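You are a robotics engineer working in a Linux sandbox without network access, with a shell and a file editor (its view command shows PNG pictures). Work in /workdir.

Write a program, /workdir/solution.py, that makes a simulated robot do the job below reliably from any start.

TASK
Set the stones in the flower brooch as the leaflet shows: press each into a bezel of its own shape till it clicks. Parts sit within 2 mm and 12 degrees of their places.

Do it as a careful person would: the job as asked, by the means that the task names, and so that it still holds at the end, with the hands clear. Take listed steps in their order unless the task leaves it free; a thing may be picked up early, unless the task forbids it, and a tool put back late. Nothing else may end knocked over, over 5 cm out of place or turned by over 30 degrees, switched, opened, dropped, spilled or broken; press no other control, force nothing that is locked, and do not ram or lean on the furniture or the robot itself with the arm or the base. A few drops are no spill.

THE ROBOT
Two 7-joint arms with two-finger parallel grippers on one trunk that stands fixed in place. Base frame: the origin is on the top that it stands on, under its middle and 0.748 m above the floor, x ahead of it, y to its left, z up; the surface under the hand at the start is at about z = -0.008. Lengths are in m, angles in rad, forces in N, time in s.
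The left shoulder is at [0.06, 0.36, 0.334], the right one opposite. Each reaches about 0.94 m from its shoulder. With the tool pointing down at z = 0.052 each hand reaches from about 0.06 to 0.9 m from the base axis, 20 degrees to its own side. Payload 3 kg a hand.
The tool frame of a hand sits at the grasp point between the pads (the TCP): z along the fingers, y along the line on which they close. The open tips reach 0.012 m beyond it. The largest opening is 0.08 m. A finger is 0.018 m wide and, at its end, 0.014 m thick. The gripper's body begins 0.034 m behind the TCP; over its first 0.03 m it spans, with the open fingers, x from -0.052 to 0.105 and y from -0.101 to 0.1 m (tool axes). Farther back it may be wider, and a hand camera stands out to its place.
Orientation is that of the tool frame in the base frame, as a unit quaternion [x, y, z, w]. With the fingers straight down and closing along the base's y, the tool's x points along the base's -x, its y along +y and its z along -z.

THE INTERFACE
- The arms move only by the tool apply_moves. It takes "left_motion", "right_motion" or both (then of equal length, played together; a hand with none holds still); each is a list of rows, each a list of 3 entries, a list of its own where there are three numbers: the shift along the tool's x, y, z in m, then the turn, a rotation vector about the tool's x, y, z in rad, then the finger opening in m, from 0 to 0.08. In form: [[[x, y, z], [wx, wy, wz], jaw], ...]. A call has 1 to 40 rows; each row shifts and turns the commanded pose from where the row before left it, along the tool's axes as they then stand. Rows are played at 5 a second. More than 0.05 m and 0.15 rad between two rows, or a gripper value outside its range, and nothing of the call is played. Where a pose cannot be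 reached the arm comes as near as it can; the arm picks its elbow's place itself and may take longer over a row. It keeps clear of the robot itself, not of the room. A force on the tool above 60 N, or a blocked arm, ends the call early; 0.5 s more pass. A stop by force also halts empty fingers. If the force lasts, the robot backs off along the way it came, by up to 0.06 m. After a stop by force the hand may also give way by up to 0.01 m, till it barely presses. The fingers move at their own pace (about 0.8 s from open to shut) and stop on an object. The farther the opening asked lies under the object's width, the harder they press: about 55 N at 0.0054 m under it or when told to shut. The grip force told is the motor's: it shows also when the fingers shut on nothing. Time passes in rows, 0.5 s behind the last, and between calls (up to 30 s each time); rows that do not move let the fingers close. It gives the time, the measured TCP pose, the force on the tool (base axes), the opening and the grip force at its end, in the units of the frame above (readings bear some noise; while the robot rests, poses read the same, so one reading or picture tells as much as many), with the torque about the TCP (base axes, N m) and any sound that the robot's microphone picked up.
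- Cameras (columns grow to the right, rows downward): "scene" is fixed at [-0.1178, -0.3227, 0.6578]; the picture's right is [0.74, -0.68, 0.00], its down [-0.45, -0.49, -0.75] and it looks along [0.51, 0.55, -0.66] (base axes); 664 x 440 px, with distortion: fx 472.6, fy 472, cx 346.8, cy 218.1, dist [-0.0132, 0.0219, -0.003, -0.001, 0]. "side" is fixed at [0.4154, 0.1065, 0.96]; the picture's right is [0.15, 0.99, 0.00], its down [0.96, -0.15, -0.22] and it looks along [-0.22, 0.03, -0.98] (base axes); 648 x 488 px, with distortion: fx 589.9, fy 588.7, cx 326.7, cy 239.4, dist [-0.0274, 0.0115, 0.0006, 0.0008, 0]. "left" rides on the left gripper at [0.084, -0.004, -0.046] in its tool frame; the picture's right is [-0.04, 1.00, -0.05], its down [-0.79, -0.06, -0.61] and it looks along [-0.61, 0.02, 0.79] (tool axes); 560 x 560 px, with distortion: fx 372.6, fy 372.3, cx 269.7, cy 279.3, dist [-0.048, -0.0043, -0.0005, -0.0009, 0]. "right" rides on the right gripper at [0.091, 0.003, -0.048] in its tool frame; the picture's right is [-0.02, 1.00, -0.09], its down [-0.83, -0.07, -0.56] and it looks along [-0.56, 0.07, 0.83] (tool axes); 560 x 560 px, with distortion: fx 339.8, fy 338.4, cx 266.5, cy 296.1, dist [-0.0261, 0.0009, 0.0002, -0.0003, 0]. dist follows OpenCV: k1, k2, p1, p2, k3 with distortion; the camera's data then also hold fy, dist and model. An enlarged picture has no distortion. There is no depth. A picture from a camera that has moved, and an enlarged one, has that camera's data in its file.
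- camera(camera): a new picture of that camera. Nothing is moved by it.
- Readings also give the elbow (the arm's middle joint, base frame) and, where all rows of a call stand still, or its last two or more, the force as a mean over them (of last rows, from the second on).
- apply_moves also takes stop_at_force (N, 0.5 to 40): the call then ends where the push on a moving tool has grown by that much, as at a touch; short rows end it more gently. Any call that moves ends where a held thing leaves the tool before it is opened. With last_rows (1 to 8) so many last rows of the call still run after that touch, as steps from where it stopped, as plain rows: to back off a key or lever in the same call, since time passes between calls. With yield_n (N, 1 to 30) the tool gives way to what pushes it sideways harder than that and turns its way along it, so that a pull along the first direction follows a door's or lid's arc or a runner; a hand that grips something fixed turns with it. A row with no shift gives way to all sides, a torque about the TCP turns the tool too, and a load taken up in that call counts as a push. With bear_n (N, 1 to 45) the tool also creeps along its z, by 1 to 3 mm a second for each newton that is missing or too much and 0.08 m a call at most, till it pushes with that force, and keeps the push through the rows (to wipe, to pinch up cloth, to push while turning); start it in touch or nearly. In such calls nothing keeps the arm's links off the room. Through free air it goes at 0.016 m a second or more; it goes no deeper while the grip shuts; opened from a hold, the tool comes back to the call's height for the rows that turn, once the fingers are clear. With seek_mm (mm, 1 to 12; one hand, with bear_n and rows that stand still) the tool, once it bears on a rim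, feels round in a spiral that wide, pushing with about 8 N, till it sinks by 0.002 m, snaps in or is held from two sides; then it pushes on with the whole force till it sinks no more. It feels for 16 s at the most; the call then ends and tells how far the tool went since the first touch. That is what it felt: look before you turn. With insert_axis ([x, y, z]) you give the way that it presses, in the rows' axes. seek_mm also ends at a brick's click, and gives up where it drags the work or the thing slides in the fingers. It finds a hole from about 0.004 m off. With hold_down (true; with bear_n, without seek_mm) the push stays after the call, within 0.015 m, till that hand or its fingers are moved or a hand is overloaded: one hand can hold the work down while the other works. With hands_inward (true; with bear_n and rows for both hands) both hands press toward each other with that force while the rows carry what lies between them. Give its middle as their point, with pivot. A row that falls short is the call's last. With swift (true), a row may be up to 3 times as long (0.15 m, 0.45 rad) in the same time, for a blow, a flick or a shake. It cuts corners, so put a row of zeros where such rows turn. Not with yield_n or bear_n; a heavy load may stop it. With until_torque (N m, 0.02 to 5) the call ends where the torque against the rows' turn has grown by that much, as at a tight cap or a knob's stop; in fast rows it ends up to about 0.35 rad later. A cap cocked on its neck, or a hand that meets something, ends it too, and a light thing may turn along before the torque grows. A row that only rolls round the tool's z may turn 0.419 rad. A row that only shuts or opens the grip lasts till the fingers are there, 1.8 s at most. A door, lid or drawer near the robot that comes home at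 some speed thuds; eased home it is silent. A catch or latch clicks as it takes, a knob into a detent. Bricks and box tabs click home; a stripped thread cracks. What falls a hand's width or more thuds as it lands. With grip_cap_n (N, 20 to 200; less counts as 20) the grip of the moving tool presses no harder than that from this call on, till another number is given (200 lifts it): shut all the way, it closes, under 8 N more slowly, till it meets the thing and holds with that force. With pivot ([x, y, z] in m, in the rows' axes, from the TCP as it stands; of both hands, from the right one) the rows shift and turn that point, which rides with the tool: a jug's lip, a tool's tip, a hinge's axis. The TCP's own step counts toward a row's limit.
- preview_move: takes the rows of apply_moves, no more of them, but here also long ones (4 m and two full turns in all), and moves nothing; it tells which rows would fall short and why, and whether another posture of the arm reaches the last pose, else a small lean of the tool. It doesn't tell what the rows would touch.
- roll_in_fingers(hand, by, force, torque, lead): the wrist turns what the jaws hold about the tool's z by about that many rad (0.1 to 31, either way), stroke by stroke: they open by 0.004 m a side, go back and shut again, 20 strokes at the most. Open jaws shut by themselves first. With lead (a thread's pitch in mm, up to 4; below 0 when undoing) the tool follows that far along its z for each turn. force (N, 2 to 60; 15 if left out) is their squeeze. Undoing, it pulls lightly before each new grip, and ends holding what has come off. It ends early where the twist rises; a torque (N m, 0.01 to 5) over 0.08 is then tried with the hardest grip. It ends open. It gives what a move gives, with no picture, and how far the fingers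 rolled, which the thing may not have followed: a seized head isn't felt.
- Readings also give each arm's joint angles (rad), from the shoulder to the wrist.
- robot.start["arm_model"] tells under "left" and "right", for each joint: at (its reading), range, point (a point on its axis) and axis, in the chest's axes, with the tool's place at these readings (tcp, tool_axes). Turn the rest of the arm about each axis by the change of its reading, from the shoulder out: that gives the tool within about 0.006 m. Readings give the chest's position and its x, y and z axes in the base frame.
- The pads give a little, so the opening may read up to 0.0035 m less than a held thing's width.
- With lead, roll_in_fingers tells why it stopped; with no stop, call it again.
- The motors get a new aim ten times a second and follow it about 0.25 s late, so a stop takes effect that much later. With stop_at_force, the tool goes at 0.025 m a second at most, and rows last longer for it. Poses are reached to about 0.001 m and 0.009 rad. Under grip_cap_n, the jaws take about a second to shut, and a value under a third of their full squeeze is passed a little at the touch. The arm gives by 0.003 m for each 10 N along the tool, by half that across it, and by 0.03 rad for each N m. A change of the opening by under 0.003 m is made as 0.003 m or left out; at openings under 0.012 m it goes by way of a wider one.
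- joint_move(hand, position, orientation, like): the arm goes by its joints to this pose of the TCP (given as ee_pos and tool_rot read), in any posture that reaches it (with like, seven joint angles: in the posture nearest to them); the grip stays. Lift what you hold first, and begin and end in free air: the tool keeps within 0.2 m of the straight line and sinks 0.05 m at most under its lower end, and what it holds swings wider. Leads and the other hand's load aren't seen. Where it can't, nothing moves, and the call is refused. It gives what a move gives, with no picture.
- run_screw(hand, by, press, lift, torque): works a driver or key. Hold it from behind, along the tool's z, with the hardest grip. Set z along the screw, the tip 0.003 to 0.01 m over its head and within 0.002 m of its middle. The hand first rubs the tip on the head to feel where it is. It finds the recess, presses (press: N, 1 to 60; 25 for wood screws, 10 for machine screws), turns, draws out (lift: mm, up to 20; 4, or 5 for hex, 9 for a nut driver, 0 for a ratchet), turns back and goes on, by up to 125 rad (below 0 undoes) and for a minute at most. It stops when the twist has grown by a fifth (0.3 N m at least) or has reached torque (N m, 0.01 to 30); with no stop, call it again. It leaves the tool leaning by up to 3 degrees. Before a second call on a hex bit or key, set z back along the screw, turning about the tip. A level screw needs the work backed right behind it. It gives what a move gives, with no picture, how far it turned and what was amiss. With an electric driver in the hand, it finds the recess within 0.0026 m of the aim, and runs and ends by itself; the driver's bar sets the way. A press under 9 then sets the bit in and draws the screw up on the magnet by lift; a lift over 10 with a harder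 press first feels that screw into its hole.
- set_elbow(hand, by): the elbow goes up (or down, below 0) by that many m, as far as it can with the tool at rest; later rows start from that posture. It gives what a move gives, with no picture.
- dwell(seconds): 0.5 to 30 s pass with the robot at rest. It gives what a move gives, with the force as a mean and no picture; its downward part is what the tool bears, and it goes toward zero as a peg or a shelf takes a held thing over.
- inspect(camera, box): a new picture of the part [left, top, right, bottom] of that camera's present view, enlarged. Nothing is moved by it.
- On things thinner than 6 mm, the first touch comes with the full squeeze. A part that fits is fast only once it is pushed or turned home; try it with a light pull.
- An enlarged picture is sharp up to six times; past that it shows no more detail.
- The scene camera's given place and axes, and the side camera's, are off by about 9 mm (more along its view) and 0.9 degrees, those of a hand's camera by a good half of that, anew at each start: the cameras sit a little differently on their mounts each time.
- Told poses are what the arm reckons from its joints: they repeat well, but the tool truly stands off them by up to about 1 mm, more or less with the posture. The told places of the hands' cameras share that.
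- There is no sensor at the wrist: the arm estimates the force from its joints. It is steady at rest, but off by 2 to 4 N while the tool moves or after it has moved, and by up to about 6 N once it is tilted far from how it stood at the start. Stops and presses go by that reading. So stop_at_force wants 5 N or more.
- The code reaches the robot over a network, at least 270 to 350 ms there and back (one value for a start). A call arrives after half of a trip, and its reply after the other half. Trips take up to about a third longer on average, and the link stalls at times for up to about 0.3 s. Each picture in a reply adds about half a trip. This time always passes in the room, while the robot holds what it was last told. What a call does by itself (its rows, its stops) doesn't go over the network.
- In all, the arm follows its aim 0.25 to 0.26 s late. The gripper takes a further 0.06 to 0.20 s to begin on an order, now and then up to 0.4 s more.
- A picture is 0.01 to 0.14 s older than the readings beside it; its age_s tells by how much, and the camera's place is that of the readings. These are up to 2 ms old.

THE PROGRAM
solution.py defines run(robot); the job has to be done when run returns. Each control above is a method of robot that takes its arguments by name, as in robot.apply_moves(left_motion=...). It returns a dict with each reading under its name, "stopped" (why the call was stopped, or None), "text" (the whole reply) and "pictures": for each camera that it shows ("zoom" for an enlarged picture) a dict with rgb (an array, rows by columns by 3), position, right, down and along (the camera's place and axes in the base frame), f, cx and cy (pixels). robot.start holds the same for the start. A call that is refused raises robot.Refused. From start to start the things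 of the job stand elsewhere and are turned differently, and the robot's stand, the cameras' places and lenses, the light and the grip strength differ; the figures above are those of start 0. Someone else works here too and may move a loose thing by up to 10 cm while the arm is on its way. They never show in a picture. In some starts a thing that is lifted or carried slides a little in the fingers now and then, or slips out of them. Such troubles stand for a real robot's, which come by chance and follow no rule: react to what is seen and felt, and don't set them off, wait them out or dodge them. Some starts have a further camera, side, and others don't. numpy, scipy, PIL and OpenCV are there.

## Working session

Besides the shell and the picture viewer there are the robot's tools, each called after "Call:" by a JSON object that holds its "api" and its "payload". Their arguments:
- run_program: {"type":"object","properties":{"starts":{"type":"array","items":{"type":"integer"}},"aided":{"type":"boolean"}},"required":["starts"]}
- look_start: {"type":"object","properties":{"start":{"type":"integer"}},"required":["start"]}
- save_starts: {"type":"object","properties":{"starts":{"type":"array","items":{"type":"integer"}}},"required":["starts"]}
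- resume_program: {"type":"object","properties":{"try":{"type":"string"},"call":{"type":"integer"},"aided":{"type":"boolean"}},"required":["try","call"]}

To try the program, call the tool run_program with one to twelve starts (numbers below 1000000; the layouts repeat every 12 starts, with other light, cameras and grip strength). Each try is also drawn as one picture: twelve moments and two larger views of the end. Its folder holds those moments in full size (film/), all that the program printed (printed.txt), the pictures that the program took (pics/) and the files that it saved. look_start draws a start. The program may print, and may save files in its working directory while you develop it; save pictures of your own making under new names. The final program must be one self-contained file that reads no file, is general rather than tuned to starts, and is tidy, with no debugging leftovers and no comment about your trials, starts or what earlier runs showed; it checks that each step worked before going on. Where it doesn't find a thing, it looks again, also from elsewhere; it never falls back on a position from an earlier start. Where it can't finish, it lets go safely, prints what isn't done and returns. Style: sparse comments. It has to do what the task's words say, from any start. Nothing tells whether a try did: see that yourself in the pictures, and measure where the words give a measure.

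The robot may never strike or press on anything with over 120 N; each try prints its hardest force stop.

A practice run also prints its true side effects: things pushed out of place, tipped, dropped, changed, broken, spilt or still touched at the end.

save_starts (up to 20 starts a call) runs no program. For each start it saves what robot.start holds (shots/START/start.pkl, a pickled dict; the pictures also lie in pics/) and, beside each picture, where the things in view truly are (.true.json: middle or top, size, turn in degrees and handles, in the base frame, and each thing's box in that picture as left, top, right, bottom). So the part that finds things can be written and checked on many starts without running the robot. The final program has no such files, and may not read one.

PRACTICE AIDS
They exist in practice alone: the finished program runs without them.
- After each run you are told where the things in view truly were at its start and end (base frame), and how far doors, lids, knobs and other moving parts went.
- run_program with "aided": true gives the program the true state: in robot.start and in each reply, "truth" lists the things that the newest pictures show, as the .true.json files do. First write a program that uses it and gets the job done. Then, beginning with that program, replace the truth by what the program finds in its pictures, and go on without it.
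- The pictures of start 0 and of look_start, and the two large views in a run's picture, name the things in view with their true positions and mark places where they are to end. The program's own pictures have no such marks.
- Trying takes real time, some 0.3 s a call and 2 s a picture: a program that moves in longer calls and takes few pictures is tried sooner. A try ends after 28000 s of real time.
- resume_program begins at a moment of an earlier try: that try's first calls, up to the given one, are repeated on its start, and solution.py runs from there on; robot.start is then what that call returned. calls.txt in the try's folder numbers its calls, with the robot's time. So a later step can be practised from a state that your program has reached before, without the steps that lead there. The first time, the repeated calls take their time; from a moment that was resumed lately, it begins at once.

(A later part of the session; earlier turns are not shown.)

View /workdir/tmp/a.png

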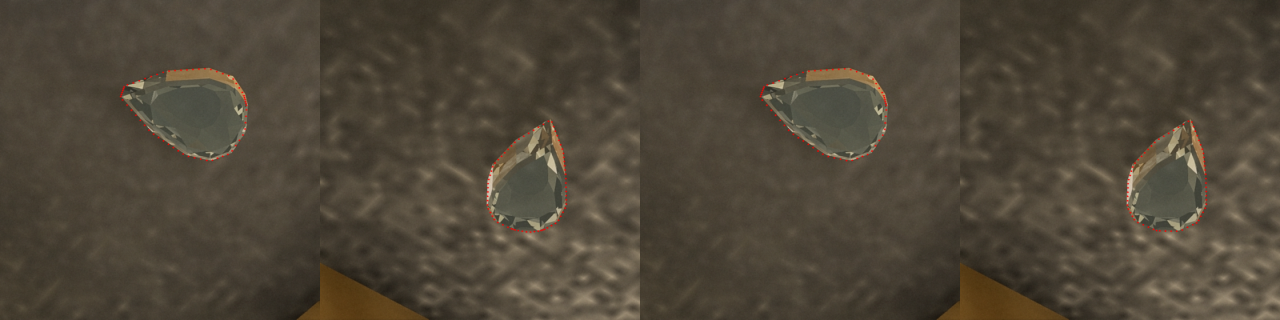

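```bash
cd /workdir && cat src/40_stones.py && cat tmp/t2.py && cat dev/hz.py
```

```text
# ---------------------------------------------------------------- seeing stones

PLAUSIBLE, SURE, CHECKED = 0.4, 0.58, 1.1


class Stone:
    def __init__(self, kind, pose, scale):
        self.kind, self.pose, self.scale = kind, pose, scale
        self.quality, self.trust, self.tries = 0.0, 0.0, 0

    @cached_property
    def middle(self):
        return carry(self.pose, np.multiply(MIDDLE[self.kind], self.scale))

    @cached_property
    def corners(self):
        return carry(self.pose, SOLID[self.kind] * self.scale)

    @cached_property
    def footprint(self):
        return prism(np.eye(4), grown(hull_of(self.corners), 1.5 * MM), self.corners[:, 2].max())

    @property
    def bottom(self):
        return self.corners[:, 2].min()

    @property
    def tilt(self):
        return np.arccos(np.clip(self.pose[2, 2], -1, 1))

    @property
    def merit(self):
        """The quality of the fit, marked down for a stone on its side, which any corner resembles."""
        return self.quality - 0.04 * (self.tilt > 0.1) - 0.13 * (np.sin(self.tilt) > 0.1)

    def within(self, T):
        return Stone(self.kind, T @ self.pose, self.scale)

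    def moved(self, shift, turn=(0, 0, 0)):
        return self.within(frame(self.middle + shift, turn) @ frame(-self.middle))

    def silhouette(self, T, view, step=0.6 * MM):
        P = SOLID[self.kind] * self.scale
        hull = cv2.convexHull(view.pixels(carry(T, P)).astype(np.float32), returnPoints=False)[:, 0]
        A, B = P[hull], P[np.roll(hull, -1)]
        if self.kind == "pearl" and unit(T[:3, 3]) @ T[:3, 2] > 0.25:
            base = np.arange(len(OUTLINE["pearl"]))
            inner = base[~np.isin(base, hull) & ~np.isin(base + len(base), hull)]
            A, B = np.vstack([A, P[inner]]), np.vstack([B, P[(inner + 1) % len(base)]])
        return along_edges(A, B, step)

    def match(self, views, matchers):
        """How well the silhouette fits nearby, and where the stone's middle is then."""
        middle, scores, rays = self.middle, [], []
        for view, matcher in zip(views, matchers):
            T = inv(view.cam) @ shifted(self.pose, middle - self.middle)
            score, shift = matcher.best(*view.edges(T, *self.silhouette(T, view, MM)))
            middle = view.on_plane(view.project(middle) + shift, middle[2])
            scores.append(score)
            rays += [view.eye, unit(middle - view.eye)]
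        return np.mean(scores), crossing(*rays)[0] if len(views) == 2 else middle

    def fitted(self, views, sigma, reach, axes=np.eye(3)):
        """The stone moved so that its silhouette lies on the views' edges; sigma is its freedom along and about axes."""
        def at(x):
            return self.moved(axes @ x[:3], axes @ x[3:6])

        def place(x, view):
            return inv(view.cam) @ shifted(at(x).pose, x[6:] * (views.index(view) - (len(views) - 1) / 2))

        reach *= views[0].px_per_m(self.middle)
        reaches = ([reach] if reach > 20 else []) + list(np.geomspace(np.clip(reach, 3, 9), 2, 4))
        x, share = fit_edges(views, self.silhouette, place, list(sigma) + [0.5 * MM] * 3, reaches)
        stone = at(x)
        stone.quality = share
        return stone


def recognise(views, spot, radius, scale, rests=RESTS):
    """Stones that could be lying within radius of the ground point spot, the likeliest first."""
    matchers = [Matcher(view, 0.4 * MM * view.px_per_m(spot), r * view.px_per_m(spot)) for view, r in zip(views, (radius, 8 * MM))]
    guesses = []
    for kind in rests:
        for rest in rests[kind]:
            span = 2 * np.pi / (SYMMETRY[kind] if abs(rest[2, 2]) > 0.999 else 1)
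            stones = [Stone(kind, flat(*spot, yaw) @ shifted(rest, rest[:3, 3] * (scale - 1)), scale)
                      for yaw in np.arange(0, span - 0.01, np.radians(15 if kind == "pearl" else 7.5))]
            scores, middles = zip(*(stone.match(views, matchers) for stone in stones))
            for i in np.flatnonzero(scores >= np.maximum(np.roll(scores, 1), np.roll(scores, -1))):
                guesses.append((scores[i] * (1.15 if rest[2, 2] > 0.999 else 1), stones[i], middles[i]))
    found = []
    for _, stone, middle in sorted(guesses, key=lambda guess: -guess[0]):
        if len(found) < 16 and sum(other.kind == stone.kind for other in found) < 7:
            rise = MM if len(views) == 2 else 0.3 * MM
            lean = 0.015 if abs(stone.pose[2, 2]) > 0.999 else 0.08
            found.append(stone.moved(middle - stone.middle).fitted(views, [MM, MM, rise, lean, lean, 0.1], 0.6 * MM))
    return sorted(found, key=lambda stone: -stone.merit)


def identify(views, spot, kind, room):
    """The stone that two close views show near spot, or None. Failing a good fit, the kind sought is tried at any tilt."""
    def best():
        return max(filter(room.admits, guesses), default=None,
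                   key=lambda stone: stone.merit - min(0.2, 0.05 * (room.hover(stone) / MM) ** 2))

    guesses = recognise(views, spot, 0.017, room.scale)
    if not best() or best().quality < 0.72:
        for stone in guesses[:6] + recognise(views, spot, 0.017, room.scale, {kind: TUMBLED[kind]}):
            for _ in range(3):
                stone = stone.fitted(views, [MM, MM, MM, 0.2, 0.2, 0.2], 1.2 * MM)
            stone.quality -= 0.05
            guesses.append(stone)
    return best()


def in_fingers(stone, view):
    """The held stone as the hand's camera shows it; it may have slid between the pads."""
    stone = stone.fitted([view], [4 * MM, 0.3 * MM, 0.15 * MM, 0.01, 0.05, 0.02], 6 * MM, view.tool[:3, :3])
    return stone.fitted([view], [3 * MM, 0.3 * MM, 2 * MM, 0.005, 0.02, 0.01], 0.6 * MM, view.tool[:3, :3])


def specks(view, z):
    """Stone-sized spots that differ from the ground round them, in colour or by a rim: (strength, pixel)."""
    cell = MM * view.px_per_m(view.on_plane(view.size / 2, z))
    shrink = 1 / max(1.0, cell)
    mm = cell * shrink
    small = cv2.resize(view.img, None, fx=shrink, fy=shrink, interpolation=cv2.INTER_AREA)
    tone = np.log(small + 20) @ np.array([[1, -1, 0], [0.5, 0.5, -1], [0.1, 0.1, 0.1]], np.float32).T
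    tone = np.clip((tone - (tone.max((0, 1)) + tone.min((0, 1))) / 2) * 250 + 128, 0, 255)
    odd = np.linalg.norm(blur(tone - cv2.medianBlur(tone.round().astype(np.uint8), 2 * int(15 * mm) + 1), mm), axis=2)
    rim = cv2.resize(np.linalg.norm(blur(view.field[..., :2], 1), axis=2), small.shape[1::-1], interpolation=cv2.INTER_AREA)
    signal = blur(np.log1p(odd / 4) + 2 * rim, 4.5 * mm)
    xx, yy, xy = (cv2.Sobel(signal, -1, *order) * 5 * mm * mm for order in ((2, 0), (0, 2), (1, 1)))
    peak = -(xx + yy) / 2 - np.hypot((xx - yy) / 2, xy)
    rows, cols = np.nonzero((peak == cv2.dilate(peak, disc(6 * mm))) & (peak > 0.04))
    return [(peak[r, c], (np.array([c, r]) + 0.5) / shrink - 0.5) for r, c in zip(rows, cols)]


def tinted_spot(view, room, kind, tried):
    """The spot on the block, apart from the seated stones, that has most of this kind's tint: (strength, spot)."""
    px = view.px_per_m(room.block[:3, 3])
    top = np.zeros_like(view.clear)
    view.paint(top, carry(room.block, at_height(grown(BLOCK, -2 * MM), 0) * room.scale), 1)
    for stone in room.seated.values():
        view.paint(top, stone.middle + 1.25 * (stone.corners - stone.middle), 0)
    tint = np.log(view.img + 10) @ np.float32([0.8, -1.6, 0.8] if kind == "bud" else [-1, 0.85, 0.15])
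    tint = np.clip(tint - np.median(tint[top > 0]), 0, 0.2) * top * view.clear
    for spot in tried:
        tint *= 1 - 0.4 * cv2.circle(0 * top, view.project(spot).astype(int).tolist(), int(0.011 * px), 1, -1)
    _, strength, _, uv = cv2.minMaxLoc(blur(tint, 4 * MM * px))
    return strength, room.ground_at(view.on_plane(uv, room.block[2, 3] + 8 * MM))
exec(open('dev/hz.py').read())
run='029_start119'; j=mkjob(run); room=j.room
vs=[getv(run,74),getv(run,75)]; p=vs[0].r['point']; spot=room.ground_at(p); print(p,spot)
G=recognise(vs,spot,.017,room.scale)
for s in G[:8]: print(s.kind,s.middle*1e3,round(np.degrees(yaw_of(s.pose))),round(np.degrees(s.tilt)),'q%.2f hover%.1f'%(s.quality,room.hover(s)*1e3))
s=G[0]; f=s.moved((0,0,0),np.pi*s.pose[:3,0]); f=f.moved((room.ground_at(f.middle)[2]-f.bottom)*UP)
for k in range(2):
    f=f.fitted(vs,[MM,MM,MM,.015,.015,.1],1.2*MM); print('flip',f.middle*1e3,'q%.2f hover%.1f'%(f.quality,room.hover(f)*1e3))
show([sdraw(v.rgb.copy(),v,x) for x in (s,f) for v in vs])
import sys; sys.path.insert(0,'/workdir/dev')
from rv import *
class FR:
    Refused=RuntimeError
def mkjob(run):
    n=int(run.split('start')[1]); r=FR(); r.start=pickle.load(open('/workdir/shots/%d/start.pkl'%(n%12),'rb'))
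    j=Job(r); v,j.right.mount,j.left.mount=pickle.load(open('/workdir/runs/%s/room.pkl'%run,'rb')); vars(j.room).update(v)
    for a in j.arms: a.q=a.rest(OVERVIEWS[0]); a.pose=a.aim=PARKED[a.side]
    return j
def mkstone(j,kind,x,y,yaw,rest=0):
    s=j.room.scale; R=RESTS[kind][rest]
    return Stone(kind,flat(*j.room.ground_at(np.array([x,y])*1e-3),np.radians(yaw))@shifted(R,R[:3,3]*(s-1)),s)
def gs(g): T=g.tool; return '%s yaw%.0f lean%.0f roll%.0f w%.1f c%.1f %s sw%.0f'%((T[:3,3]*1e3).round(1),np.degrees(np.arctan2(-T[0,1],T[1,1])),-np.degrees(np.arcsin(T[2,0])),np.degrees(np.arcsin(T[2,1])),g.width*1e3,g.cost,g.square,g.sweep*1e3)
```

```bash
cd /workdir && cat dev/rv.py dev/debug.py; cat src/70_job.py; nproc
```

```text
import sys,pickle,glob,time
for f in sorted(glob.glob('/workdir/src/*.py')): exec(compile(open(f).read(),f,'exec'))
np.set_printoptions(precision=2,suppress=True,linewidth=220)
_C={}
def recs(run):
    if run not in _C: _C.clear(); _C[run]=pickle.load(open('/workdir/runs/%s/views.pkl'%run,'rb'))
    return _C[run]
def getv(run,n):
    r=recs(run)[n]; rgb=cv2.imdecode(r['jpg'],1)
    v=View(dict(rgb=rgb,f=r['f'][0],fy=r['f'][1],cx=r['c'][0],cy=r['c'][1]),r['tool'],r['mount'],r['jaw'])
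    v.clear=np.unpackbits(r['clear'])[:rgb.shape[0]*rgb.shape[1]].reshape(rgb.shape[:2]); v.r=r; v.n=n; return v
def dots(im,uv,col=(255,0,0)):
    for p in uv: cv2.circle(im,tuple(np.clip(p*16,-1e5,1e5).astype(int)),14,col,-1,cv2.LINE_AA,4)
    return im
def sdraw(im,v,st,col=(255,0,0),step=.0012):
    T=inv(v.cam)@st.pose; return dots(im,v.pixels(carry(T,st.silhouette(T,v,step)[0])),col)
def txt(im,s,y=14,sc=.45): cv2.putText(im,s,(2,y),0,sc,(0,0,0),3); cv2.putText(im,s,(2,y),0,sc,(255,255,255),1); return im
def kind_of(t): return [k for k in OUTLINE if k in t['name']][0]
def tstones(tr): return [t for t in tr if 'stone' in t['name'] or 'brooch pearl' in t['name']]
def show(ims,cols=4,size=320,labels=None,out='/workdir/tmp/a.png'):
    ims=[cv2.resize(i,(size,size*i.shape[0]//i.shape[1]),interpolation=cv2.INTER_AREA) for i in ims]
    if labels: [txt(i,str(l)) for i,l in zip(ims,labels)]
    while len(ims)%cols: ims.append(0*ims[0])
    cv2.imwrite(out,np.vstack([np.hstack(ims[i:i+cols]) for i in range(0,len(ims),cols)])[...,::-1])
if __name__=='__main__':
    ns=[int(a) for a in sys.argv[2:]]; show([getv(sys.argv[1],n).rgb for n in ns],min(4,len(ns)),320 if len(ns)>3 else 420,ns)


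# ======== DEV ONLY
import pickle as _pk, time as _tm, traceback as _tb
np.set_printoptions(precision=2,suppress=True,linewidth=220)
_F=None; _V=[]; _J=[]; _S={'t':0,'truth':[],'n':0}; _print=print
def LOG(*a): _print('%5.0f'%_S['t'],*a,file=_F,flush=True)
def print(*a): LOG('PRINT',*a); _S['last']=a; _S['n']+=1
def _st(s): return '%s %s yaw%.0f tilt%.0f q%.2f'%(s.kind,(s.middle*1e3).round(1),np.degrees(yaw_of(s.pose)),np.degrees(s.tilt),s.quality)
def _tr(p):
    c=[t for t in _S['truth'] if 'yaw' in t and np.linalg.norm(np.array(t['centre'])-p)<.02 and 'frame' not in t['name'] and 'board' not in t['name']]
    c.sort(key=lambda t:np.linalg.norm(np.array(t['centre'])-p))
    return '| TRUE %s %s %s %s'%(c[0]['name'],np.array(c[0]['centre'])*1e3,c[0]['yaw'],c[0]['tilt']) if c else ''
def _T(T): return '%s yaw%.0f lean%.0f roll%.0f'%((T[:3,3]*1e3).round(1),np.degrees(np.arctan2(-T[0,1],T[1,1])),-np.degrees(np.arcsin(T[2,0])),np.degrees(np.arcsin(T[2,1])))
def _wrap(cls,name,after=None,before=None):
    f=getattr(cls,name) if cls else globals()[name]
    def g(*a,**k):
        if before: before(*a,**k)
        t=_tm.process_time(); r=f(*a,**k); _S['dt']=_tm.process_time()-t
        try:
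            if after: after(r,*a,**k)
        except Exception as e: LOG('LOGERR',name,e)
        return r
    if cls: setattr(cls,name,g)
    else: globals()[name]=g
def _note(ok,arm,o):
    _S['t']=o['t']
    if 'push_home' in [f.name for f in _tb.extract_stack()]: _S['push'].append('%s%s'%(arm.force.round().astype(int),(arm.pose[:3,3]*1e3-_S['T']).round(1))+(' '+o['heard'] if o.get('heard') else '')+('' if ok else '!'))
    elif not ok or o.get('heard'): LOG('  !',arm.side,str(o.get('stopped')).split('): ')[-1].replace("the force on the tool changed by as much as was asked; the commanded pose now lies on the row's line, as far along as the tool got",'F-stop'),o.get('heard'),*[k for k in o if 'out of reach' in k],'F',arm.force,'at',(arm.pose[:3,3]*1e3).round(1),'w',arm.width)
_wrap(Arm,'note',_note)
def _look(v,arm,*a,**k):
    v.n=len(_V); _V.append(dict(jpg=cv2.imencode('.png',v.rgb,[cv2.IMWRITE_PNG_COMPRESSION,1])[1],f=v.f,c=v.c,tool=v.tool,mount=arm.mount,told=arm.told,jaw=v.jaw,side=arm.side,clear=np.packbits(v.clear),by=[f.name for f in _tb.extract_stack() if f.name not in('g','_look','<listcomp>')][-1],truth=_S['truth'],
        block=arm.room.block,scale=arm.room.scale,point=a[0] if a else None,seated=list(arm.room.seated),held=_S['job'].held and (_S['job'].held.kind,_S['job'].held.pose)))
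_wrap(Arm,'look',_look)
_wrap(Arm,'jump',lambda r,arm,T,q: np.abs(arm.q-q).max()>.2 and LOG('  posture off',arm.side,q,arm.q))
_wrap(Arm,'route',lambda r,arm,q: len(r)>2 and LOG('  route',arm.side,len(r),round(_S['dt'],1)))
_wrap(None,'fit_mount',lambda r,f,b,told,*a,**k: b and LOG('mount',(inv(told)@r[0])[:3,3]*1e3,rotvec(inv(told)@r[0])*1e3,r[1][:3,3]*1e3,'s%.4f share%.2f'%r[2:],[v.jaw for v in f]))
_wrap(None,'mount_from_fingers',lambda r,v,told: LOG('mount0',(inv(told)@r[0])[:3,3]*1e3,'share%.2f'%r[1]))
_wrap(None,'tinted_spot',lambda r,*a: LOG('  pale %.3f'%r[0],(r[1]*1e3).round(),_tr(r[1])))
_wrap(None,'identify',lambda r,v,*a: LOG('  ident v%d'%v[0].n,r and _st(r),r and _tr(r.middle)))
_wrap(None,'find_leaflets',lambda r,P,*a: LOG('leaflets',len(P),[np.r_[T[:2,3]*1e3,np.degrees(yaw_of(T)),w*1e3].round() for T,w in r]))
_wrap(None,'recognise',lambda r,views,*a,**k: r and len(views)==1 and LOG('  rec v%s'%[v.n for v in views],_st(r[0]),'/',*['%s t%.0f %.2f'%(s.kind,np.degrees(s.tilt),s.quality) for s in r[1:] if s.kind!=r[0].kind or abs(s.tilt-r[0].tilt)>.5][:2],_tr(r[0].middle)))
_wrap(Job,'survey',lambda r,j,*a: LOG('SURVEY',j.surveys,*['%s%.0f'%(s.kind[:3],s.trust*100) for s in j.room.loose]))
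_wrap(Job,'examine',lambda r,j,s,k: LOG('EXAMINED',_st(r)))
_wrap(Job,'choose_grasp',lambda r,j,s,*a: LOG('GRASP',r[1] and (r[0].side,_T(r[1].tool),'w%.1f'%(r[1].width*1e3),bool(r[1].square),'c%.1f sw%.0f'%(r[1].cost,r[1].sweep*1e3)),'cpu%.1f'%_S['dt']))
_wrap(Job,'pick',lambda r,j,arm,*a: LOG('PICKED w',arm.width,'short',((j.held.pose-inv(a[1].tool)@a[0].pose)[:3,3]*1e3).round(1),'q',arm.q))
_wrap(Job,'shove',lambda r,j,s: LOG('SHOVED',_st(s),*[_T(a.pose) for a in j.arms]))
_wrap(Job,'set_down',before=lambda j,T: LOG('SETDOWN',_T(T),_st(j.held.within(T))))
_wrap(Job,'push_home',lambda r,j,T,*a: LOG('PUSH',r,*_S['push']),lambda j,T,*a:_S.update(push=[],T=T[:3,3]*1e3))
_wrap(Job,'prepare',lambda r,j:_pk.dump((vars(j.room),j.right.mount,j.left.mount),open('room.pkl','wb')))
def _fit(r,s,views,*a,**k):
    by=[f.name for f in _tb.extract_stack()]
    if 'recognise' not in by and 'identify' not in by: LOG('  fit',by[-3],'v%d'%views[0].n,_st(r),'d(tool)',((r.middle-s.middle)@views[0].tool[:3,:3]*1e3).round(1),_tr(r.middle))
_wrap(Stone,'fitted',_fit)
def _fe(r,views,*a):
    if _tb.extract_stack()[-3].name=='track_block': LOG('  block v%d'%views[0].n,r[0]*1e3,round(r[1],2))
_wrap(None,'fit_edges',_fe)
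_wrap(Job,'__init__',before=lambda j,r:_S.update(job=j))
class _R:
    def __init__(s,r): s.r=r
    def __getattr__(s,n): return getattr(s.r,n)
    def joint_move(s,**k):
        j=_S['job']; rec=[k['hand'],j.right.q,j.left.q,np.array(k['like'])]
        try: o=s.r.joint_move(**k)
        except s.r.Refused as e:
            _J.append(rec+[str(e)]); LOG('  REFUSED',*rec,np.round(k['position'],3)*1e3,str(e)[:30]); raise
        _J.append(rec+[None]); return o
    def inspect(s,**k):
        o=s.r.inspect(**k); _S['truth']=o.get('truth',[]); return o
_run=run
def run(robot):
    global _F
    _F=open('log.txt','w')
    try: _run(_R(robot))
    finally:
        _pk.dump(_V,open('views.pkl','wb')); _pk.dump(({k:v for k,v in robot.start.items() if k!='pictures'},_J),open('jumps.pkl','wb')); _print(_S.get('last'),'prints',_S['n'],'views',len(_V),'cpu',round(_tm.process_time()))


# ---------------------------------------------------------------- the job

OVERVIEWS = np.array([(0.3, 0.14, 0.55), (0.3, -0.05, 0.55), (0.28, 0.3, 0.45), (0.35, -0.25, 0.55)])
SURVEY_EYES = np.array([(0, -0.08, 0.5), (0.06, 0.08, 0.45), (-0.08, 0, 0.45), (0.05, -0.2, 0.45)])


class Job:
    def __init__(self, robot):
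        self.room = Room()
        self.right, self.left = self.arms = [Arm(robot, side, self.room) for side in ("right", "left")]
        self.right.other, self.left.other = self.left, self.right
        self.holder = self.held = self.grasp = None
        self.ready, self.stale, self.surveys, self.letdowns = False, True, 0, []
        self.mishaps = (Setback, robot.Refused)
        self.dice = np.random.default_rng(0)

    # -- getting to know the place

    def prepare(self):
        room, right, left = self.room, self.right, self.left
        for arm in self.arms:
            arm.slide(shifted(arm.aim, max(0, 0.38 - arm.aim[2, 3]) * UP), 0.04)
        for arm in (left, right):
            arm.park(OVERVIEWS[0])
            arm.mount = arm.told
            fingers = arm.look_at_fingers()
            arm.mount, share = mount_from_fingers(fingers, arm.told)
            if share < 0.5:
                raise Setback("a hand camera could not be calibrated")
        block, scale = self.find_block(0.02)
        views = [right.look(block[:3, 3], 0.11)]
        block = facing(views[0], block, scale)
        _, room.block, room.scale, _ = fit_mount(fingers, views, right.told, block, scale, right.mount)
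        ahead = self.look_ahead()
        self.note_surroundings(ahead)
        for side in (1, -1):
            right.point_camera(carry(block, (side * 0.11, -0.03, 0.17)), block[:3, 3], yaw_of(block) + np.pi / 2 + side * 1.3)
            views.append(right.look(block[:3, 3], 0.1))
        right.mount, room.block, room.scale, share = fit_mount(fingers, views, right.told, room.block, room.scale, right.mount)
        if share < 0.6:
            raise Setback("the brooch's block could not be measured")
        room.table = room.block[2, 3] - TABLE_DEPTH * room.scale
        for view in ahead:
            view.cam = view.tool @ right.mount
        self.note_surroundings(ahead)
        self.ready = True

    def find_block(self, z):
        self.right.grip(0.08)
        for eye in OVERVIEWS:
            self.right.point_camera(eye, eye * (1, 1, 0) + (0.07, 0, 0))
            found = spot_block(self.right.look(), z)
            if found:
                return found
        raise Setback("the brooch is not in sight")

    def look_ahead(self):
        views = []
        for y in self.room.block[1, 3] + np.array([-0.3, -0.14, 0.02, 0.18]):
            self.right.point_camera(np.array([0.3, y, 0.52]), np.array([0.5, y, 0]))
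            views.append(self.right.look())
        return views

    def note_surroundings(self, views):
        points = np.vstack([stereo_points(*pair) for pair in combinations(views, 2)])
        self.room.note_leaflets(find_leaflets(points, self.room.table, self.room.block[1, 3] - 0.17))
        self.room.note_other_kit(views[:1])

    def track_block(self, view, reach):
        """The block's pose as the view shows it, or None where it isn't near its last place."""
        room = self.room
        for stone in room.seated.values():
            view.hide(stone.corners)

        def place(x, _):
            return scaled(inv(view.cam) @ room.block @ frame(x[:3], x[3:]), room.scale)

        sigma, far = [5 * MM, 5 * MM, 0.7 * MM, 0.002, 0.002, 0.05], max(21, reach * view.px_per_m(room.block[:3, 3]))
        x, share = best_fit((fit_edges([view], lambda *_: BLOCK_EDGES, place, sigma, [*first, 5, 3, 2])
                             for first in ([8], [], [far, 14, 8], [18, 12, 8])), 0.9)
        if share < 0.5:
            return None
        seen = room.block @ frame(x[:3], x[3:])
        room.move_block(flat(*seen[:2, 3], room.block[2, 3], yaw_of(seen)))
        return seen

    def survey(self, kind):
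        """Looks the table over for loose stones, each time from another place."""
        room, arm = self.room, self.right
        thorough = self.surveys > 0
        centre = carry(room.block, (0, 0.02, 0)) * (1, 1, 0)
        eye = centre + SURVEY_EYES[self.surveys % len(SURVEY_EYES)]
        self.surveys += 1
        arm.rise()
        arm.grip(0.08)
        arm.point_camera(eye, centre + (0.05, 0, 0))
        brooch = arm.look(room.block[:3, 3], 0.12)
        if self.track_block(brooch, 0.02) is None:
            block, _ = self.find_block(room.block[2, 3])
            room.move_block(block @ flat(0, 0, 0, np.pi * (block[:3, 0] @ room.block[:3, 0] < 0)))
            self.note_surroundings(self.look_ahead())
            raise Setback("the board has moved")
        spots = []
        for x, y in product((-0.22, -0.03, 0.16), (-0.315, -0.105, 0.105, 0.315) if thorough else (-0.21, 0, 0.21)):
            view = arm.look(centre + (x, y, 0), 0.125)
            spots += [(strength, self.ground_seen(view, uv)) for strength, uv in specks(view, room.table) if view.sees(uv, 12)]
        earlier, room.loose, visited = room.loose, [], []

        def note(stone, trust):
            stone.tries = max([old.tries for old in earlier if apart(old.middle, stone.middle) < 0.011], default=0)
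            room.note_stone(stone, trust - 0.15 * sum(apart(stone.middle, p) < 0.011 for p in self.letdowns))

        for strength, spot in sorted(spots, key=lambda pair: -pair[0]):
            if strength < (0.12 if thorough else 0.2) or len(visited) > 60 or min(map(room.surplus, OUTLINE)) >= int(thorough):
                break
            known = visited + [stone.middle for stone in room.loose]
            if self.may_hold_stone(spot, brooch.eye) and all(apart(spot, p) > 0.012 for p in known):
                visited.append(spot)
                stone = recognise([arm.look(spot, 0.03)], spot, 0.011, room.scale)[0]
                note(stone, stone.merit)
        doubtful = sorted((stone for stone in room.loose if stone.trust <= SURE), key=lambda stone: -stone.trust)
        room.loose = [stone for stone in room.loose if stone not in doubtful[3:]]
        strength, spot = tinted_spot(brooch, room, kind, self.letdowns)
        if room.surplus(kind) < 0 and (thorough or strength > 0.085):
            note(Stone(kind, flat(*spot), room.scale), SURE + strength - 0.085)
        self.stale = False

    def ground_seen(self, view, uv):
        """The ground under a stone that shows at the pixel uv."""
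        room = self.room
        for z in (room.block[2, 3], room.block[2, 3] - MAT_DEPTH * room.scale, room.table):
            spot = room.ground_at(view.on_plane(uv, z + 5 * MM))
            if spot[2] > z - MM:
                return spot

    def may_hold_stone(self, spot, eye):
        room = self.room
        ray = spot + np.outer((0.01, 0.04, 0.08, 0.14, 0.2), unit(eye - spot))
        return (not room.on_block(spot) and spot[0] > -0.1
                and gap_to_any(room.tall + room.other_kit, np.vstack([ray, spot - MM * UP])).min() > 0
                and gap_to_balls(self.left.balls(self.left.q), ray).min() > -0.01)

    # -- one stone

    def viewpoint(self, stone, views):
        """An arm and a tool pose for a close, unhindered look, from another side than the views so far."""
        solids, level = self.room.low(but=stone), self.room.level
        best = (np.inf, None, None)
        stands = ((0, 0, 0), (0.05, 0, 1.0), (-0.06, 0.03, 1.0), (0.06, 0.08, 2.0), (-0.13, 0.08, 2.5))
< truncated lines 254-268 >
...   try:
            for _ in range(2):
                arm, T = self.viewpoint(stone, views)
                arm.travel(T)
                arm.grip(0.05)
                views.append(arm.look(stone.middle, 0.032))
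        except Setback:
            stone.tries += 1
            if stone.trust > SURE:
                raise
        room.loose.remove(stone)
        seen = identify(views, np.append(stone.middle[:2], stone.bottom), kind, room) if len(views) == 2 else None
        if not seen or seen.quality < (0.5 if room.on_block(seen.middle) else 0.43):
            self.letdowns.append(stone.middle)
            self.stale = stone.trust > SURE
            raise Setback("no stone shows where one was expected")
        seen.tries = stone.tries
        room.note_stone(seen, CHECKED)
        return seen

    def choose_grasp(self, stone, due):
        """An arm and a grasp: one that can go straight to the bezel, or else the best for laying the stone down anew."""
        solids, block = self.room.low(but=stone), self.room.block

        def cheapest(choices, onward):
            best = (np.inf, None, None)
            options = [(cost + 2 * (arm is self.left) + self.dice.uniform(0, 0.3 * stone.tries), arm, grasp)
                       for (cost, grasp), arm in product(choices, self.arms)]
            for cost, arm, grasp in sorted(options, key=lambda option: option[0]):
                if cost + 0.7 < best[0] and arm.fits(grasp.tool, grasp.jaws, solids):
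                    cost += arm.reach(grasp.tool)[0]
                    if cost + 0.3 < best[0]:
                        best = min(best, (cost + onward(arm, grasp), arm, grasp), key=lambda option: option[0])
            return best

        def seating(arm, grasp):
            return min([way[0] for way in seatings(self.room, arm, stone.within(inv(grasp.tool)), grasp.width)], default=np.inf)

        best = cheapest([(grasp.cost, grasp) for grasp in grasps(stone, block) if grasp.square and due], seating)
        if best[0] >= 10 + 3 * stone.tries:
            for spread, lift, sweeps in LAST_RESORTS:
                rated = [(grasp.cost + landings(self.right, stone.within(inv(grasp.tool)))[0][0], grasp)
                         for grasp in grasps(stone, block, spread * MM)]
                best = cheapest([(cost + 0.05 * abs(sweep), grasp.aside(sweep * MM, lift * MM))
                                 for (cost, grasp), sweep in product(rated, sweeps)], lambda arm, grasp: 0)
                if best[0] < np.inf:
                    break
        return best[1:]

    def pick(self, arm, stone, grasp):
        arm.travel(grasp.tool)
        arm.grip(grasp.jaws[0])
        arm.nudge(shifted(grasp.tool, NEAR))
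        seen = stone.fitted([arm.look(stone.middle, 0.028)], [3 * MM, 3 * MM, 0.3 * MM, 0.01, 0.01, 0.05], 4 * MM)
        T = grasp.tool
        if seen.quality > 0.4:
            T = shifted(T, (seen.middle - stone.middle) * (1, 1, 0))
        elif stone.tries < 2:
            raise Setback("the stone is no longer under the hand")
        arm.creep(T, 8)
        if np.linalg.norm(arm.pose[:3, 3] - T[:3, 3]) > 2 * MM:
            raise Setback("the fingers did not get round the stone")
        if grasp.low:
            # The fingertips have to be on the ground, or they would ride up on the stone's point.
            arm.slide(shifted(arm.aim, -5 * MM * UP), 0.6 * MM, stop_at_force=5)
        arm.grip(0)
        if not 6 * MM < arm.width < grasp.width + 2 * MM:
            arm.grip(grasp.width + PLAY)
            raise Setback("the fingers did not close on the stone")
        if abs(arm.width - grasp.width + 1.5 * MM) > 2.5 * MM:
            grasp = grasp._replace(square=False)
        self.room.loose.remove(stone)
        short = (T[:3, 3] - arm.pose[:3, 3]) @ T[:3, :3] * (1, 0, 1) + (0, grasp.sweep, 0)
        self.holder, self.held, self.grasp = arm, stone.within(frame(short) @ inv(grasp.tool)), grasp
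        self.held.tries = stone.tries
        arm.rise()
        self.check_hold()

    def strokes(self, stone):
        """Free ways along which the stone can be pushed, with a cost that is low where it gains room."""
        room = self.room
        ground = room.ground_at(stone.middle)
        raised = [planes for planes in room.low(but=stone) + room.tall if gap_to(planes, ground - MM * UP) > 0]
        balls = np.vstack([arm.balls(arm.rest(stone.middle)) for arm in self.arms])
        for stroke in at_height(ngon(24, 0.035), 0) @ room.block[:3, :3].T:
            path = stone.middle + np.outer(np.linspace(0, 1, 6), stroke)
            gaps, end = gap_to_any(raised, path), path[-1] + 0.06 * UP
            level = room.ground_at(end + 0.3 * stroke)[2] == ground[2] and end[0] > min(0.05, stone.middle[0])
            if level and gaps.min() > min(0.012, gaps[0] - MM):
                headroom = min(0.15, gap_to_any(room.tall, end), gap_to_balls(balls, end))
                yield 30 * apart(end, room.block[:3, 3]) - 150 * (headroom + min(0.03, gaps[-1])), stroke

    def shove(self, stone):
        """Pushes a stone that no grasp reaches toward more room."""
        solids, best = self.room.low(but=stone), (np.inf, None, None, None)
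        options = [(cost + more + 2 * (arm is self.left) + self.dice.uniform(0, 0.3 * stone.tries), arm, T, stroke)
                   for cost, stroke in self.strokes(stone) for more, T in shoves(stone, stroke) for arm in self.arms]
        for cost, arm, T, stroke in sorted(options, key=lambda option: option[0]):
            poses = [shifted(T, part * stroke) for part in (0, 0.5, 1)]
            if cost + 0.7 < best[0] and all(arm.fits(pose, [0], solids) for pose in poses):
                best = min(best, (cost + max(arm.reach(pose)[0] for pose in poses), arm, T, stroke), key=lambda option: option[0])
        _, arm, T, stroke = best
        if not arm:
            raise Setback("the stone can't be taken where it lies")
        arm.travel(T)
        arm.grip(0)
        arm.nudge(shifted(T, NEAR))
        if arm.creep(T, 8) and arm.slide(shifted(arm.aim, stroke), 3 * MM, stop_at_force=8):
            self.room.loose.remove(stone)
            pushed = stone.moved(0.85 * stroke)
            pushed.tries = stone.tries
            self.room.note_stone(pushed, CHECKED)
        arm.rise()

    def check_hold(self):
        if self.holder.width < 5 * MM:
            self.let_go(0)
            raise Setback("the stone slipped out of the fingers")

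    def let_go(self, jaw):
        """Opens to jaw and counts the stone as lying below."""
        arm, stone = self.holder, self.held.within(self.holder.pose)
        stone = stone.moved((self.room.ground_at(stone.middle)[2] - stone.bottom) * UP)
        stone.tries = self.held.tries
        self.room.note_stone(stone, CHECKED)
        self.holder = self.held = None
        arm.grip(jaw)

    def free_spots(self):
        """Places on the mat where a stone can be taken from all sides, the best first."""
        room, s = self.room, self.room.scale
        spots = carry(room.block, box_points((-0.175, -0.06, -MAT_DEPTH), (0.175, 0.1, -MAT_DEPTH), 0.015, 0) * s)
        space = np.minimum(gap_to_any([planes for planes in room.low() if planes[-1, 3] > spots[0, 2] + MM], spots), 0.05)
        inset = np.minimum(-gap_to(prism(room.block, BOARD * s, 1), spots), 0.04)
        headroom = np.minimum(gap_to_any(room.leaflets, spots + 0.06 * UP), 0.13)
        right, left = (np.linalg.norm((spots - arm.chain.shoulder)[:, :2], axis=1) for arm in self.arms)
        merit = 3 * space + 2 * inset + headroom - np.maximum(right, 0.62) + np.minimum(left, 0.3)
        chosen = []
        for spot in spots[np.argsort(-merit)]:
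            if all(np.linalg.norm(spot - other) > 0.03 for other in chosen):
                chosen.append(spot)
        return chosen[:12]

    def lay_down(self):
        """Lays the held stone on a free spot, turned as far upright as the hand can."""
        arm, solids = self.holder, self.room.low()
        best = (np.inf, None)
        for (cost, T), (rank, spot) in product(landings(arm, self.held), enumerate(self.free_spots())):
            for yaw in np.radians(np.arange(0, 360, 20)):
                place = flat(*spot, yaw) @ T
                if cost + 0.3 * rank + 0.7 < best[0] and arm.fits(place, (self.grasp.width + 2 * PLAY,), solids):
                    best = min(best, (cost + 0.3 * rank + arm.reach(place)[0], place), key=lambda option: option[0])
        self.set_down(self.grasp.tool if best[0] == np.inf else best[1])

    def set_down(self, T):
        arm = self.holder
        arm.travel(T)
        arm.nudge(shifted(T, NEAR))
        self.check_hold()
        arm.slide(shifted(T, arm.aim[:3, 3] - arm.pose[:3, 3]), 3 * MM, stop_at_force=6)
        self.let_go(self.grasp.width + PLAY)
        arm.rise()

    def press(self):
        """Brings the held stone over a bezel, lines it up by sight and presses it home."""
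        room, arm, held = self.room, self.holder, self.held
        ways = seatings(room, arm, held, self.grasp.width)
        if not ways:
            raise Setback("no bezel is in reach")
        _, i, turn = min(ways, key=lambda way: way[0] + self.dice.uniform(0, held.tries - 1))
        T = room.seat(i) @ turn @ inv(held.pose)
        arm.travel(T)
        for attempt in range(4):
            self.check_hold()
            arm.nudge(shifted(T, 0.013 * UP))
            T = self.line_up(i, turn)
            if self.push_home(T, attempt):
                break
        else:
            self.stale = True
            raise Setback("the stone did not click into its bezel")
        self.holder = self.held = None
        room.seated[i] = Stone(held.kind, room.seat(i) @ turn, room.scale)
        self.surveys = 0
        arm.grip(self.grasp.width + 4 * MM)
        arm.rise()

    def line_up(self, i, turn):
        """The tool pose that puts the held stone, as it now sits in the fingers, into bezel i."""
        arm = self.holder
        expected = self.held.within(arm.pose)
        wide, close = arm.look(), arm.look(expected.middle, 0.022)
        self.check_hold()
        expected = self.held.within(close.tool)
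        stone = in_fingers(expected, close)
        wide.hide(stone.corners)
        block = self.track_block(wide, 6 * MM)
        if block is None:
            self.stale = True
            raise Setback("the brooch is not where it was")
        slid = np.linalg.norm(stone.middle - expected.middle)
        if stone.quality < 0.55 - 0.1 * self.held.tries or stone.tilt > 0.14 or slid > 2.8 * MM:
            raise Setback("the stone has shifted in the fingers")
        seat = self.room.seat(i, block) @ turn
        twist = wrap(yaw_of(seat) - yaw_of(stone.pose))
        return flat(*seat[:3, 3], twist * (abs(twist) > 0.02)) @ frame(-stone.pose[:3, 3]) @ shifted(arm.aim, close.tool[:3, 3] - arm.aim[:3, 3])

    def push_home(self, T, attempt):
        """Presses ever harder till the stone clicks. Without a click, a light pull tells whether it is fast."""
        arm = self.holder
        arm.clicked = False
        over = shifted(T, 5 * MM * UP) @ flat((0, 1.2, -1.2, 0)[attempt] * MM, 0, 0)
        if arm.creep(over, 10):
            arm.slide(shifted(arm.aim, -0.012 * UP), 0.8 * MM, stop_at_force=6 + attempt)
        if arm.pose[2, 3] > over[2, 3] - 0.5 * MM:
            return False
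        touch = shifted(arm.aim, (arm.pose[2, 3] - arm.aim[2, 3]) * UP)
        # For each newton the arm yields upward and a little away from its shoulder.
        give = 0.42 * MM * (UP + 0.27 * unit((T[:3, 3] - arm.chain.shoulder) * (1, 1, 0)))
        for force in (12, 20, 28, 37, 47):
            if arm.clicked or not arm.slide(shifted(touch, -force * give), 1.5 * MM) or apart(arm.pose[:3, 3], T[:3, 3]) > 3.5 * MM:
                break
        arm.slide(shifted(arm.aim, arm.pose[:3, 3] - arm.aim[:3, 3]), 4 * MM)
        return arm.clicked or not arm.slide(shifted(arm.aim, 8 * MM * UP), MM, stop_at_force=8)

    # -- all of them

    def candidate(self, kind):
        """The most promising stone of this kind; failing that, after a fresh survey, anything that could be one."""
        room = self.room
        stones = [stone for stone in room.loose if stone.kind == kind and stone.trust > SURE]
        if stones or not self.surveys:
            return max(stones, key=lambda stone: stone.trust + 0.4 * room.on_block(stone.middle) - 0.1 * stone.tries, default=None)
        stones = [stone for stone in room.loose if stone.trust <= SURE or (stone.trust < CHECKED and room.surplus(stone.kind) > 0)]
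        return min(stones, key=lambda stone: abs(stone.trust - SURE) + 0.1 * (stone.tries + (stone.kind != kind)), default=None)

    def advance(self, kind):
        """Takes one step toward setting a stone of this kind."""
        room = self.room
        if not self.ready:
            return self.prepare()
        if self.held:
            self.check_hold()
            return self.lay_down()
        stone = self.candidate(kind)
        if self.stale or not stone:
            return self.survey(kind)
        stone = self.examine(stone, kind)
        if stone.kind != kind:
            return
        arm, grasp = self.choose_grasp(stone, not room.on_block(stone.middle))
        stone.tries += 1
        neighbours = [other for other in room.loose if other.trust > SURE and 0 < apart(other.middle, stone.middle) < 0.045]
        if not grasp and neighbours and stone.tries % 2:
            stone = min(neighbours, key=lambda other: apart(other.middle, stone.middle) + other.tries)
            stone = self.examine(stone, stone.kind)
            arm, grasp = self.choose_grasp(stone, False)
            stone.tries += 1
        if not grasp:
            return self.shove(stone)
        self.pick(arm, stone, grasp)
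        if grasp.square:
            self.press()

    def work(self):
        for kind, *_ in BEZELS:
            count = len(self.room.seated)
            for _ in range(40):
                try:
                    self.advance(kind)
                except self.mishaps as setback:
                    print(f"{kind}: {setback}")
                if len(self.room.seated) > count:
                    break
            else:
                return

    def finish(self):
        for arm in self.arms:
            try:
                if arm is self.holder:
                    arm.slide(shifted(arm.aim, (self.room.table - arm.aim[2, 3]) * UP), 3 * MM, stop_at_force=6)
                    self.let_go(self.grasp.width + PLAY)
                arm.park(OVERVIEWS[0])
            except self.mishaps as setback:
                print(f"{arm.side} arm not parked: {setback}")
        missing = [bezel[0] for i, bezel in enumerate(BEZELS) if i not in self.room.seated]
        print("not set: " + ", ".join(missing) if missing else "all stones are set")


def run(robot):
    job = Job(robot)
    try:
        job.work()
    finally:
        job.finish()
2
```

```bash
cd /workdir && cat src/20_shapes.py | head -90; grep -n "def hover" -A12 src/55_room.py; grep -n "def admits" -A12 src/55_room.py; ls runs | tr '\n' ' '
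```

```text
# ---------------------------------------------------------------- the kit's shapes (at scale 1)

def mirrored(half):
    half = np.array(half, float) * MM
    return np.vstack([half, (half[1:-1] * [1, -1])[::-1]])


def ngon(n, radius):
    a = np.arange(n) * 2 * np.pi / n
    return radius * np.column_stack([np.cos(a), np.sin(a)])


def outward(outline):
    return unit(np.roll(outline, -1, 0) - outline)[:, ::-1] * [1, -1]


def grown(outline, by):
    n = outward(outline)
    m = np.roll(n, 1, 0)
    return outline + by * (n + m) / (1 + (n * m).sum(1))[:, None]


OUTLINE = {
    "pearl": ngon(32, 7.5 * MM),
    "petal": mirrored([(11.12, 0), (4.6, 4.6), (-2.36, 7.09), (-6.84, 6.88), (-9.95, 4.44), (-11.12, 0)]),
    "leaf": mirrored([(12.5, 0), (7.97, 4.02), (2.79, 6.11), (-2.79, 6.11), (-7.97, 4.02), (-12.5, 0)]),
    "bud": ngon(12, 6.5 * MM),
}


def solid(kind):
    o = OUTLINE[kind]
    rings = [(grown(o, -0.5 * MM), 0), (o, 0.55)]
    if kind == "pearl":
        rings += [(o * np.cos(a), 6.75 + 6.25 * np.sin(a)) for a in np.linspace(0, 1.4, 8)]
    else:
        c = o.mean(0)
        rings += [(o, 7.35), (c + 0.795 * ((o + np.roll(o, -1, 0)) / 2 - c), 9.3), (c + 0.53 * (o - c), 10.3)]
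    return np.vstack([at_height(ring, z * MM) for ring, z in rings])


SOLID = {kind: solid(kind) for kind in OUTLINE}
MIDDLE = {"pearl": (0, 0, 5.6 * MM), "petal": (-1.2 * MM, 0, 4.6 * MM), "leaf": (0, 0, 4.6 * MM), "bud": (0, 0, 4.6 * MM)}


def resting(kind, tilt, side=0):
    """Pose, over the spot under its middle, of a stone that is tipped by tilt toward its direction side (degrees)."""
    T = frame(w=(0, np.radians(tilt), 0)) @ flat(0, 0, 0, -np.radians(side))
    return shifted(T, -np.append(carry(T, MIDDLE[kind])[:2], carry(T, SOLID[kind])[:, 2].min()))


RESTS = {kind: [resting(kind, *way) for way in [(0,), (180,), *ways]] for kind, ways in {
    "pearl": [(95,), (120,), (145,), (166,)],
    "petal": [(90, 70), (90, -70), (90, 93), (90, -93)],
    "leaf": [(90, 90)],
    "bud": [(90, 15)]}.items()}
SYMMETRY = {"pearl": 24, "petal": 1, "leaf": 2, "bud": 12}
TUMBLED = {kind: [resting(kind, tilt, side) for tilt in (15, 35, 55, 75, 105, 125, 145, 165)
                  for side in range(0, 360 // SYMMETRY[kind], 60 if tilt in (15, 165) else 30)] for kind in RESTS}

# In the leaflet's order: kind, x, y and turn, in the frame of the top of the block that carries the brooch.
BEZELS = ([("pearl", -24 * MM, 0, 0)]
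          + [("petal", (-24 - 25.1 * np.cos(a)) * MM, -25.1 * np.sin(a) * MM, a) for a in np.radians([0, 72, 144, 216, 288])]
          + [("leaf", 31 * MM, side * 17.5 * MM, side * np.radians(50)) for side in (1, -1)]
          + [("bud", 56 * MM, side * 13 * MM, 0) for side in (1, -1)])
FLOOR, RIM = 2.0 * MM, 4.5 * MM
BLOCK, BOARD = rectangle(0.16, 0.1), rectangle(0.39, 0.2) + (0, 0.02)
MAT_DEPTH, TABLE_DEPTH = 13.5 * MM, 25.5 * MM
BROOCH = mirrored([(65, 0), (62, 20), (38, 30), (-35, 38), (-62, 6), (-63, 0)])
89:    def hover(self, stone):
90-        """How far the stone's lowest point is off the ground round its middle; on the brooch, any height goes."""
91-        if self.on_block(stone.middle):
92-            return max(0.0, self.block[2, 3] - stone.bottom)
93-        return min(abs(stone.bottom - self.ground_at(stone.middle[:2] + d)[2]) for d in ngon(4, 5 * MM))
94-
95-    def admits(self, stone):
96-        """Whether a loose stone can lie like this: not sunk into the block, nor in a seated one."""
97-        return (not (self.on_block(stone.middle) and self.hover(stone) > 2 * MM)
98-                and all(np.linalg.norm(other.middle - stone.middle) > 8 * MM for other in self.seated.values()))
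99-
100-    def low(self, but=None):
101-        stones = [stone for stone in self.loose if stone.trust > SURE] + list(self.seated.values())
95:    def admits(self, stone):
96-        """Whether a loose stone can lie like this: not sunk into the block, nor in a seated one."""
97-        return (not (self.on_block(stone.middle) and self.hover(stone) > 2 * MM)
98-                and all(np.linalg.norm(other.middle - stone.middle) > 8 * MM for other in self.seated.values()))
99-
100-    def low(self, but=None):
101-        stones = [stone for stone in self.loose if stone.trust > SURE] + list(self.seated.values())
102-        return self.grounds(1.5 * MM) + [stone.footprint for stone in stones if stone is not but]
103-
104-    def move_block(self, block):
105-        self.seated = {i: stone.within(block @ inv(self.block)) for i, stone in self.seated.items()}
106-        self.block = block
107-
002_start1 003_start0 004_start0 005_start0 006_start0 007_start25 007_start29 008_start25 008_start27 008_start29 008_start35 009_start24 009_start26 009_start28 009_start30 009_start31 009_start32 009_start33 009_start34 010_start0 011_start0 012_start0 013_start3 014_start0 014_start1 014_start10 014_start11 014_start2 014_start3 014_start4 014_start5 014_start6 014_start7 014_start8 014_start9 015_start3 015_start6 016_start0 016_start1 016_start11 016_start18 016_start19 016_start2 016_start21 016_start4 016_start5 016_start8 017_start2 018_start2 019_start10 019_start11 019_start18 019_start3 019_start5 019_start7 020_start11 020_start3 020_start4 020_start9 021_start11 021_start36 021_start37 021_start38 021_start40 021_start44 022_start11 022_start3 022_start4 022_start9 023_start11 023_start3 023_start4 023_start9 024_start1 024_start11 025_start11 026_start48 026_start49 026_start50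 026_start51 026_start52 026_start53 026_start54 026_start55 026_start56 026_start57 026_start58 026_start59 027_start60 027_start61 027_start62 027_start63 027_start64 027_start65 027_start66 027_start67 027_start68 027_start69 027_start70 027_start71 028_start71 028_start83 029_start107 029_start119 029_start77 029_start78 029_start82 029_start95 
```

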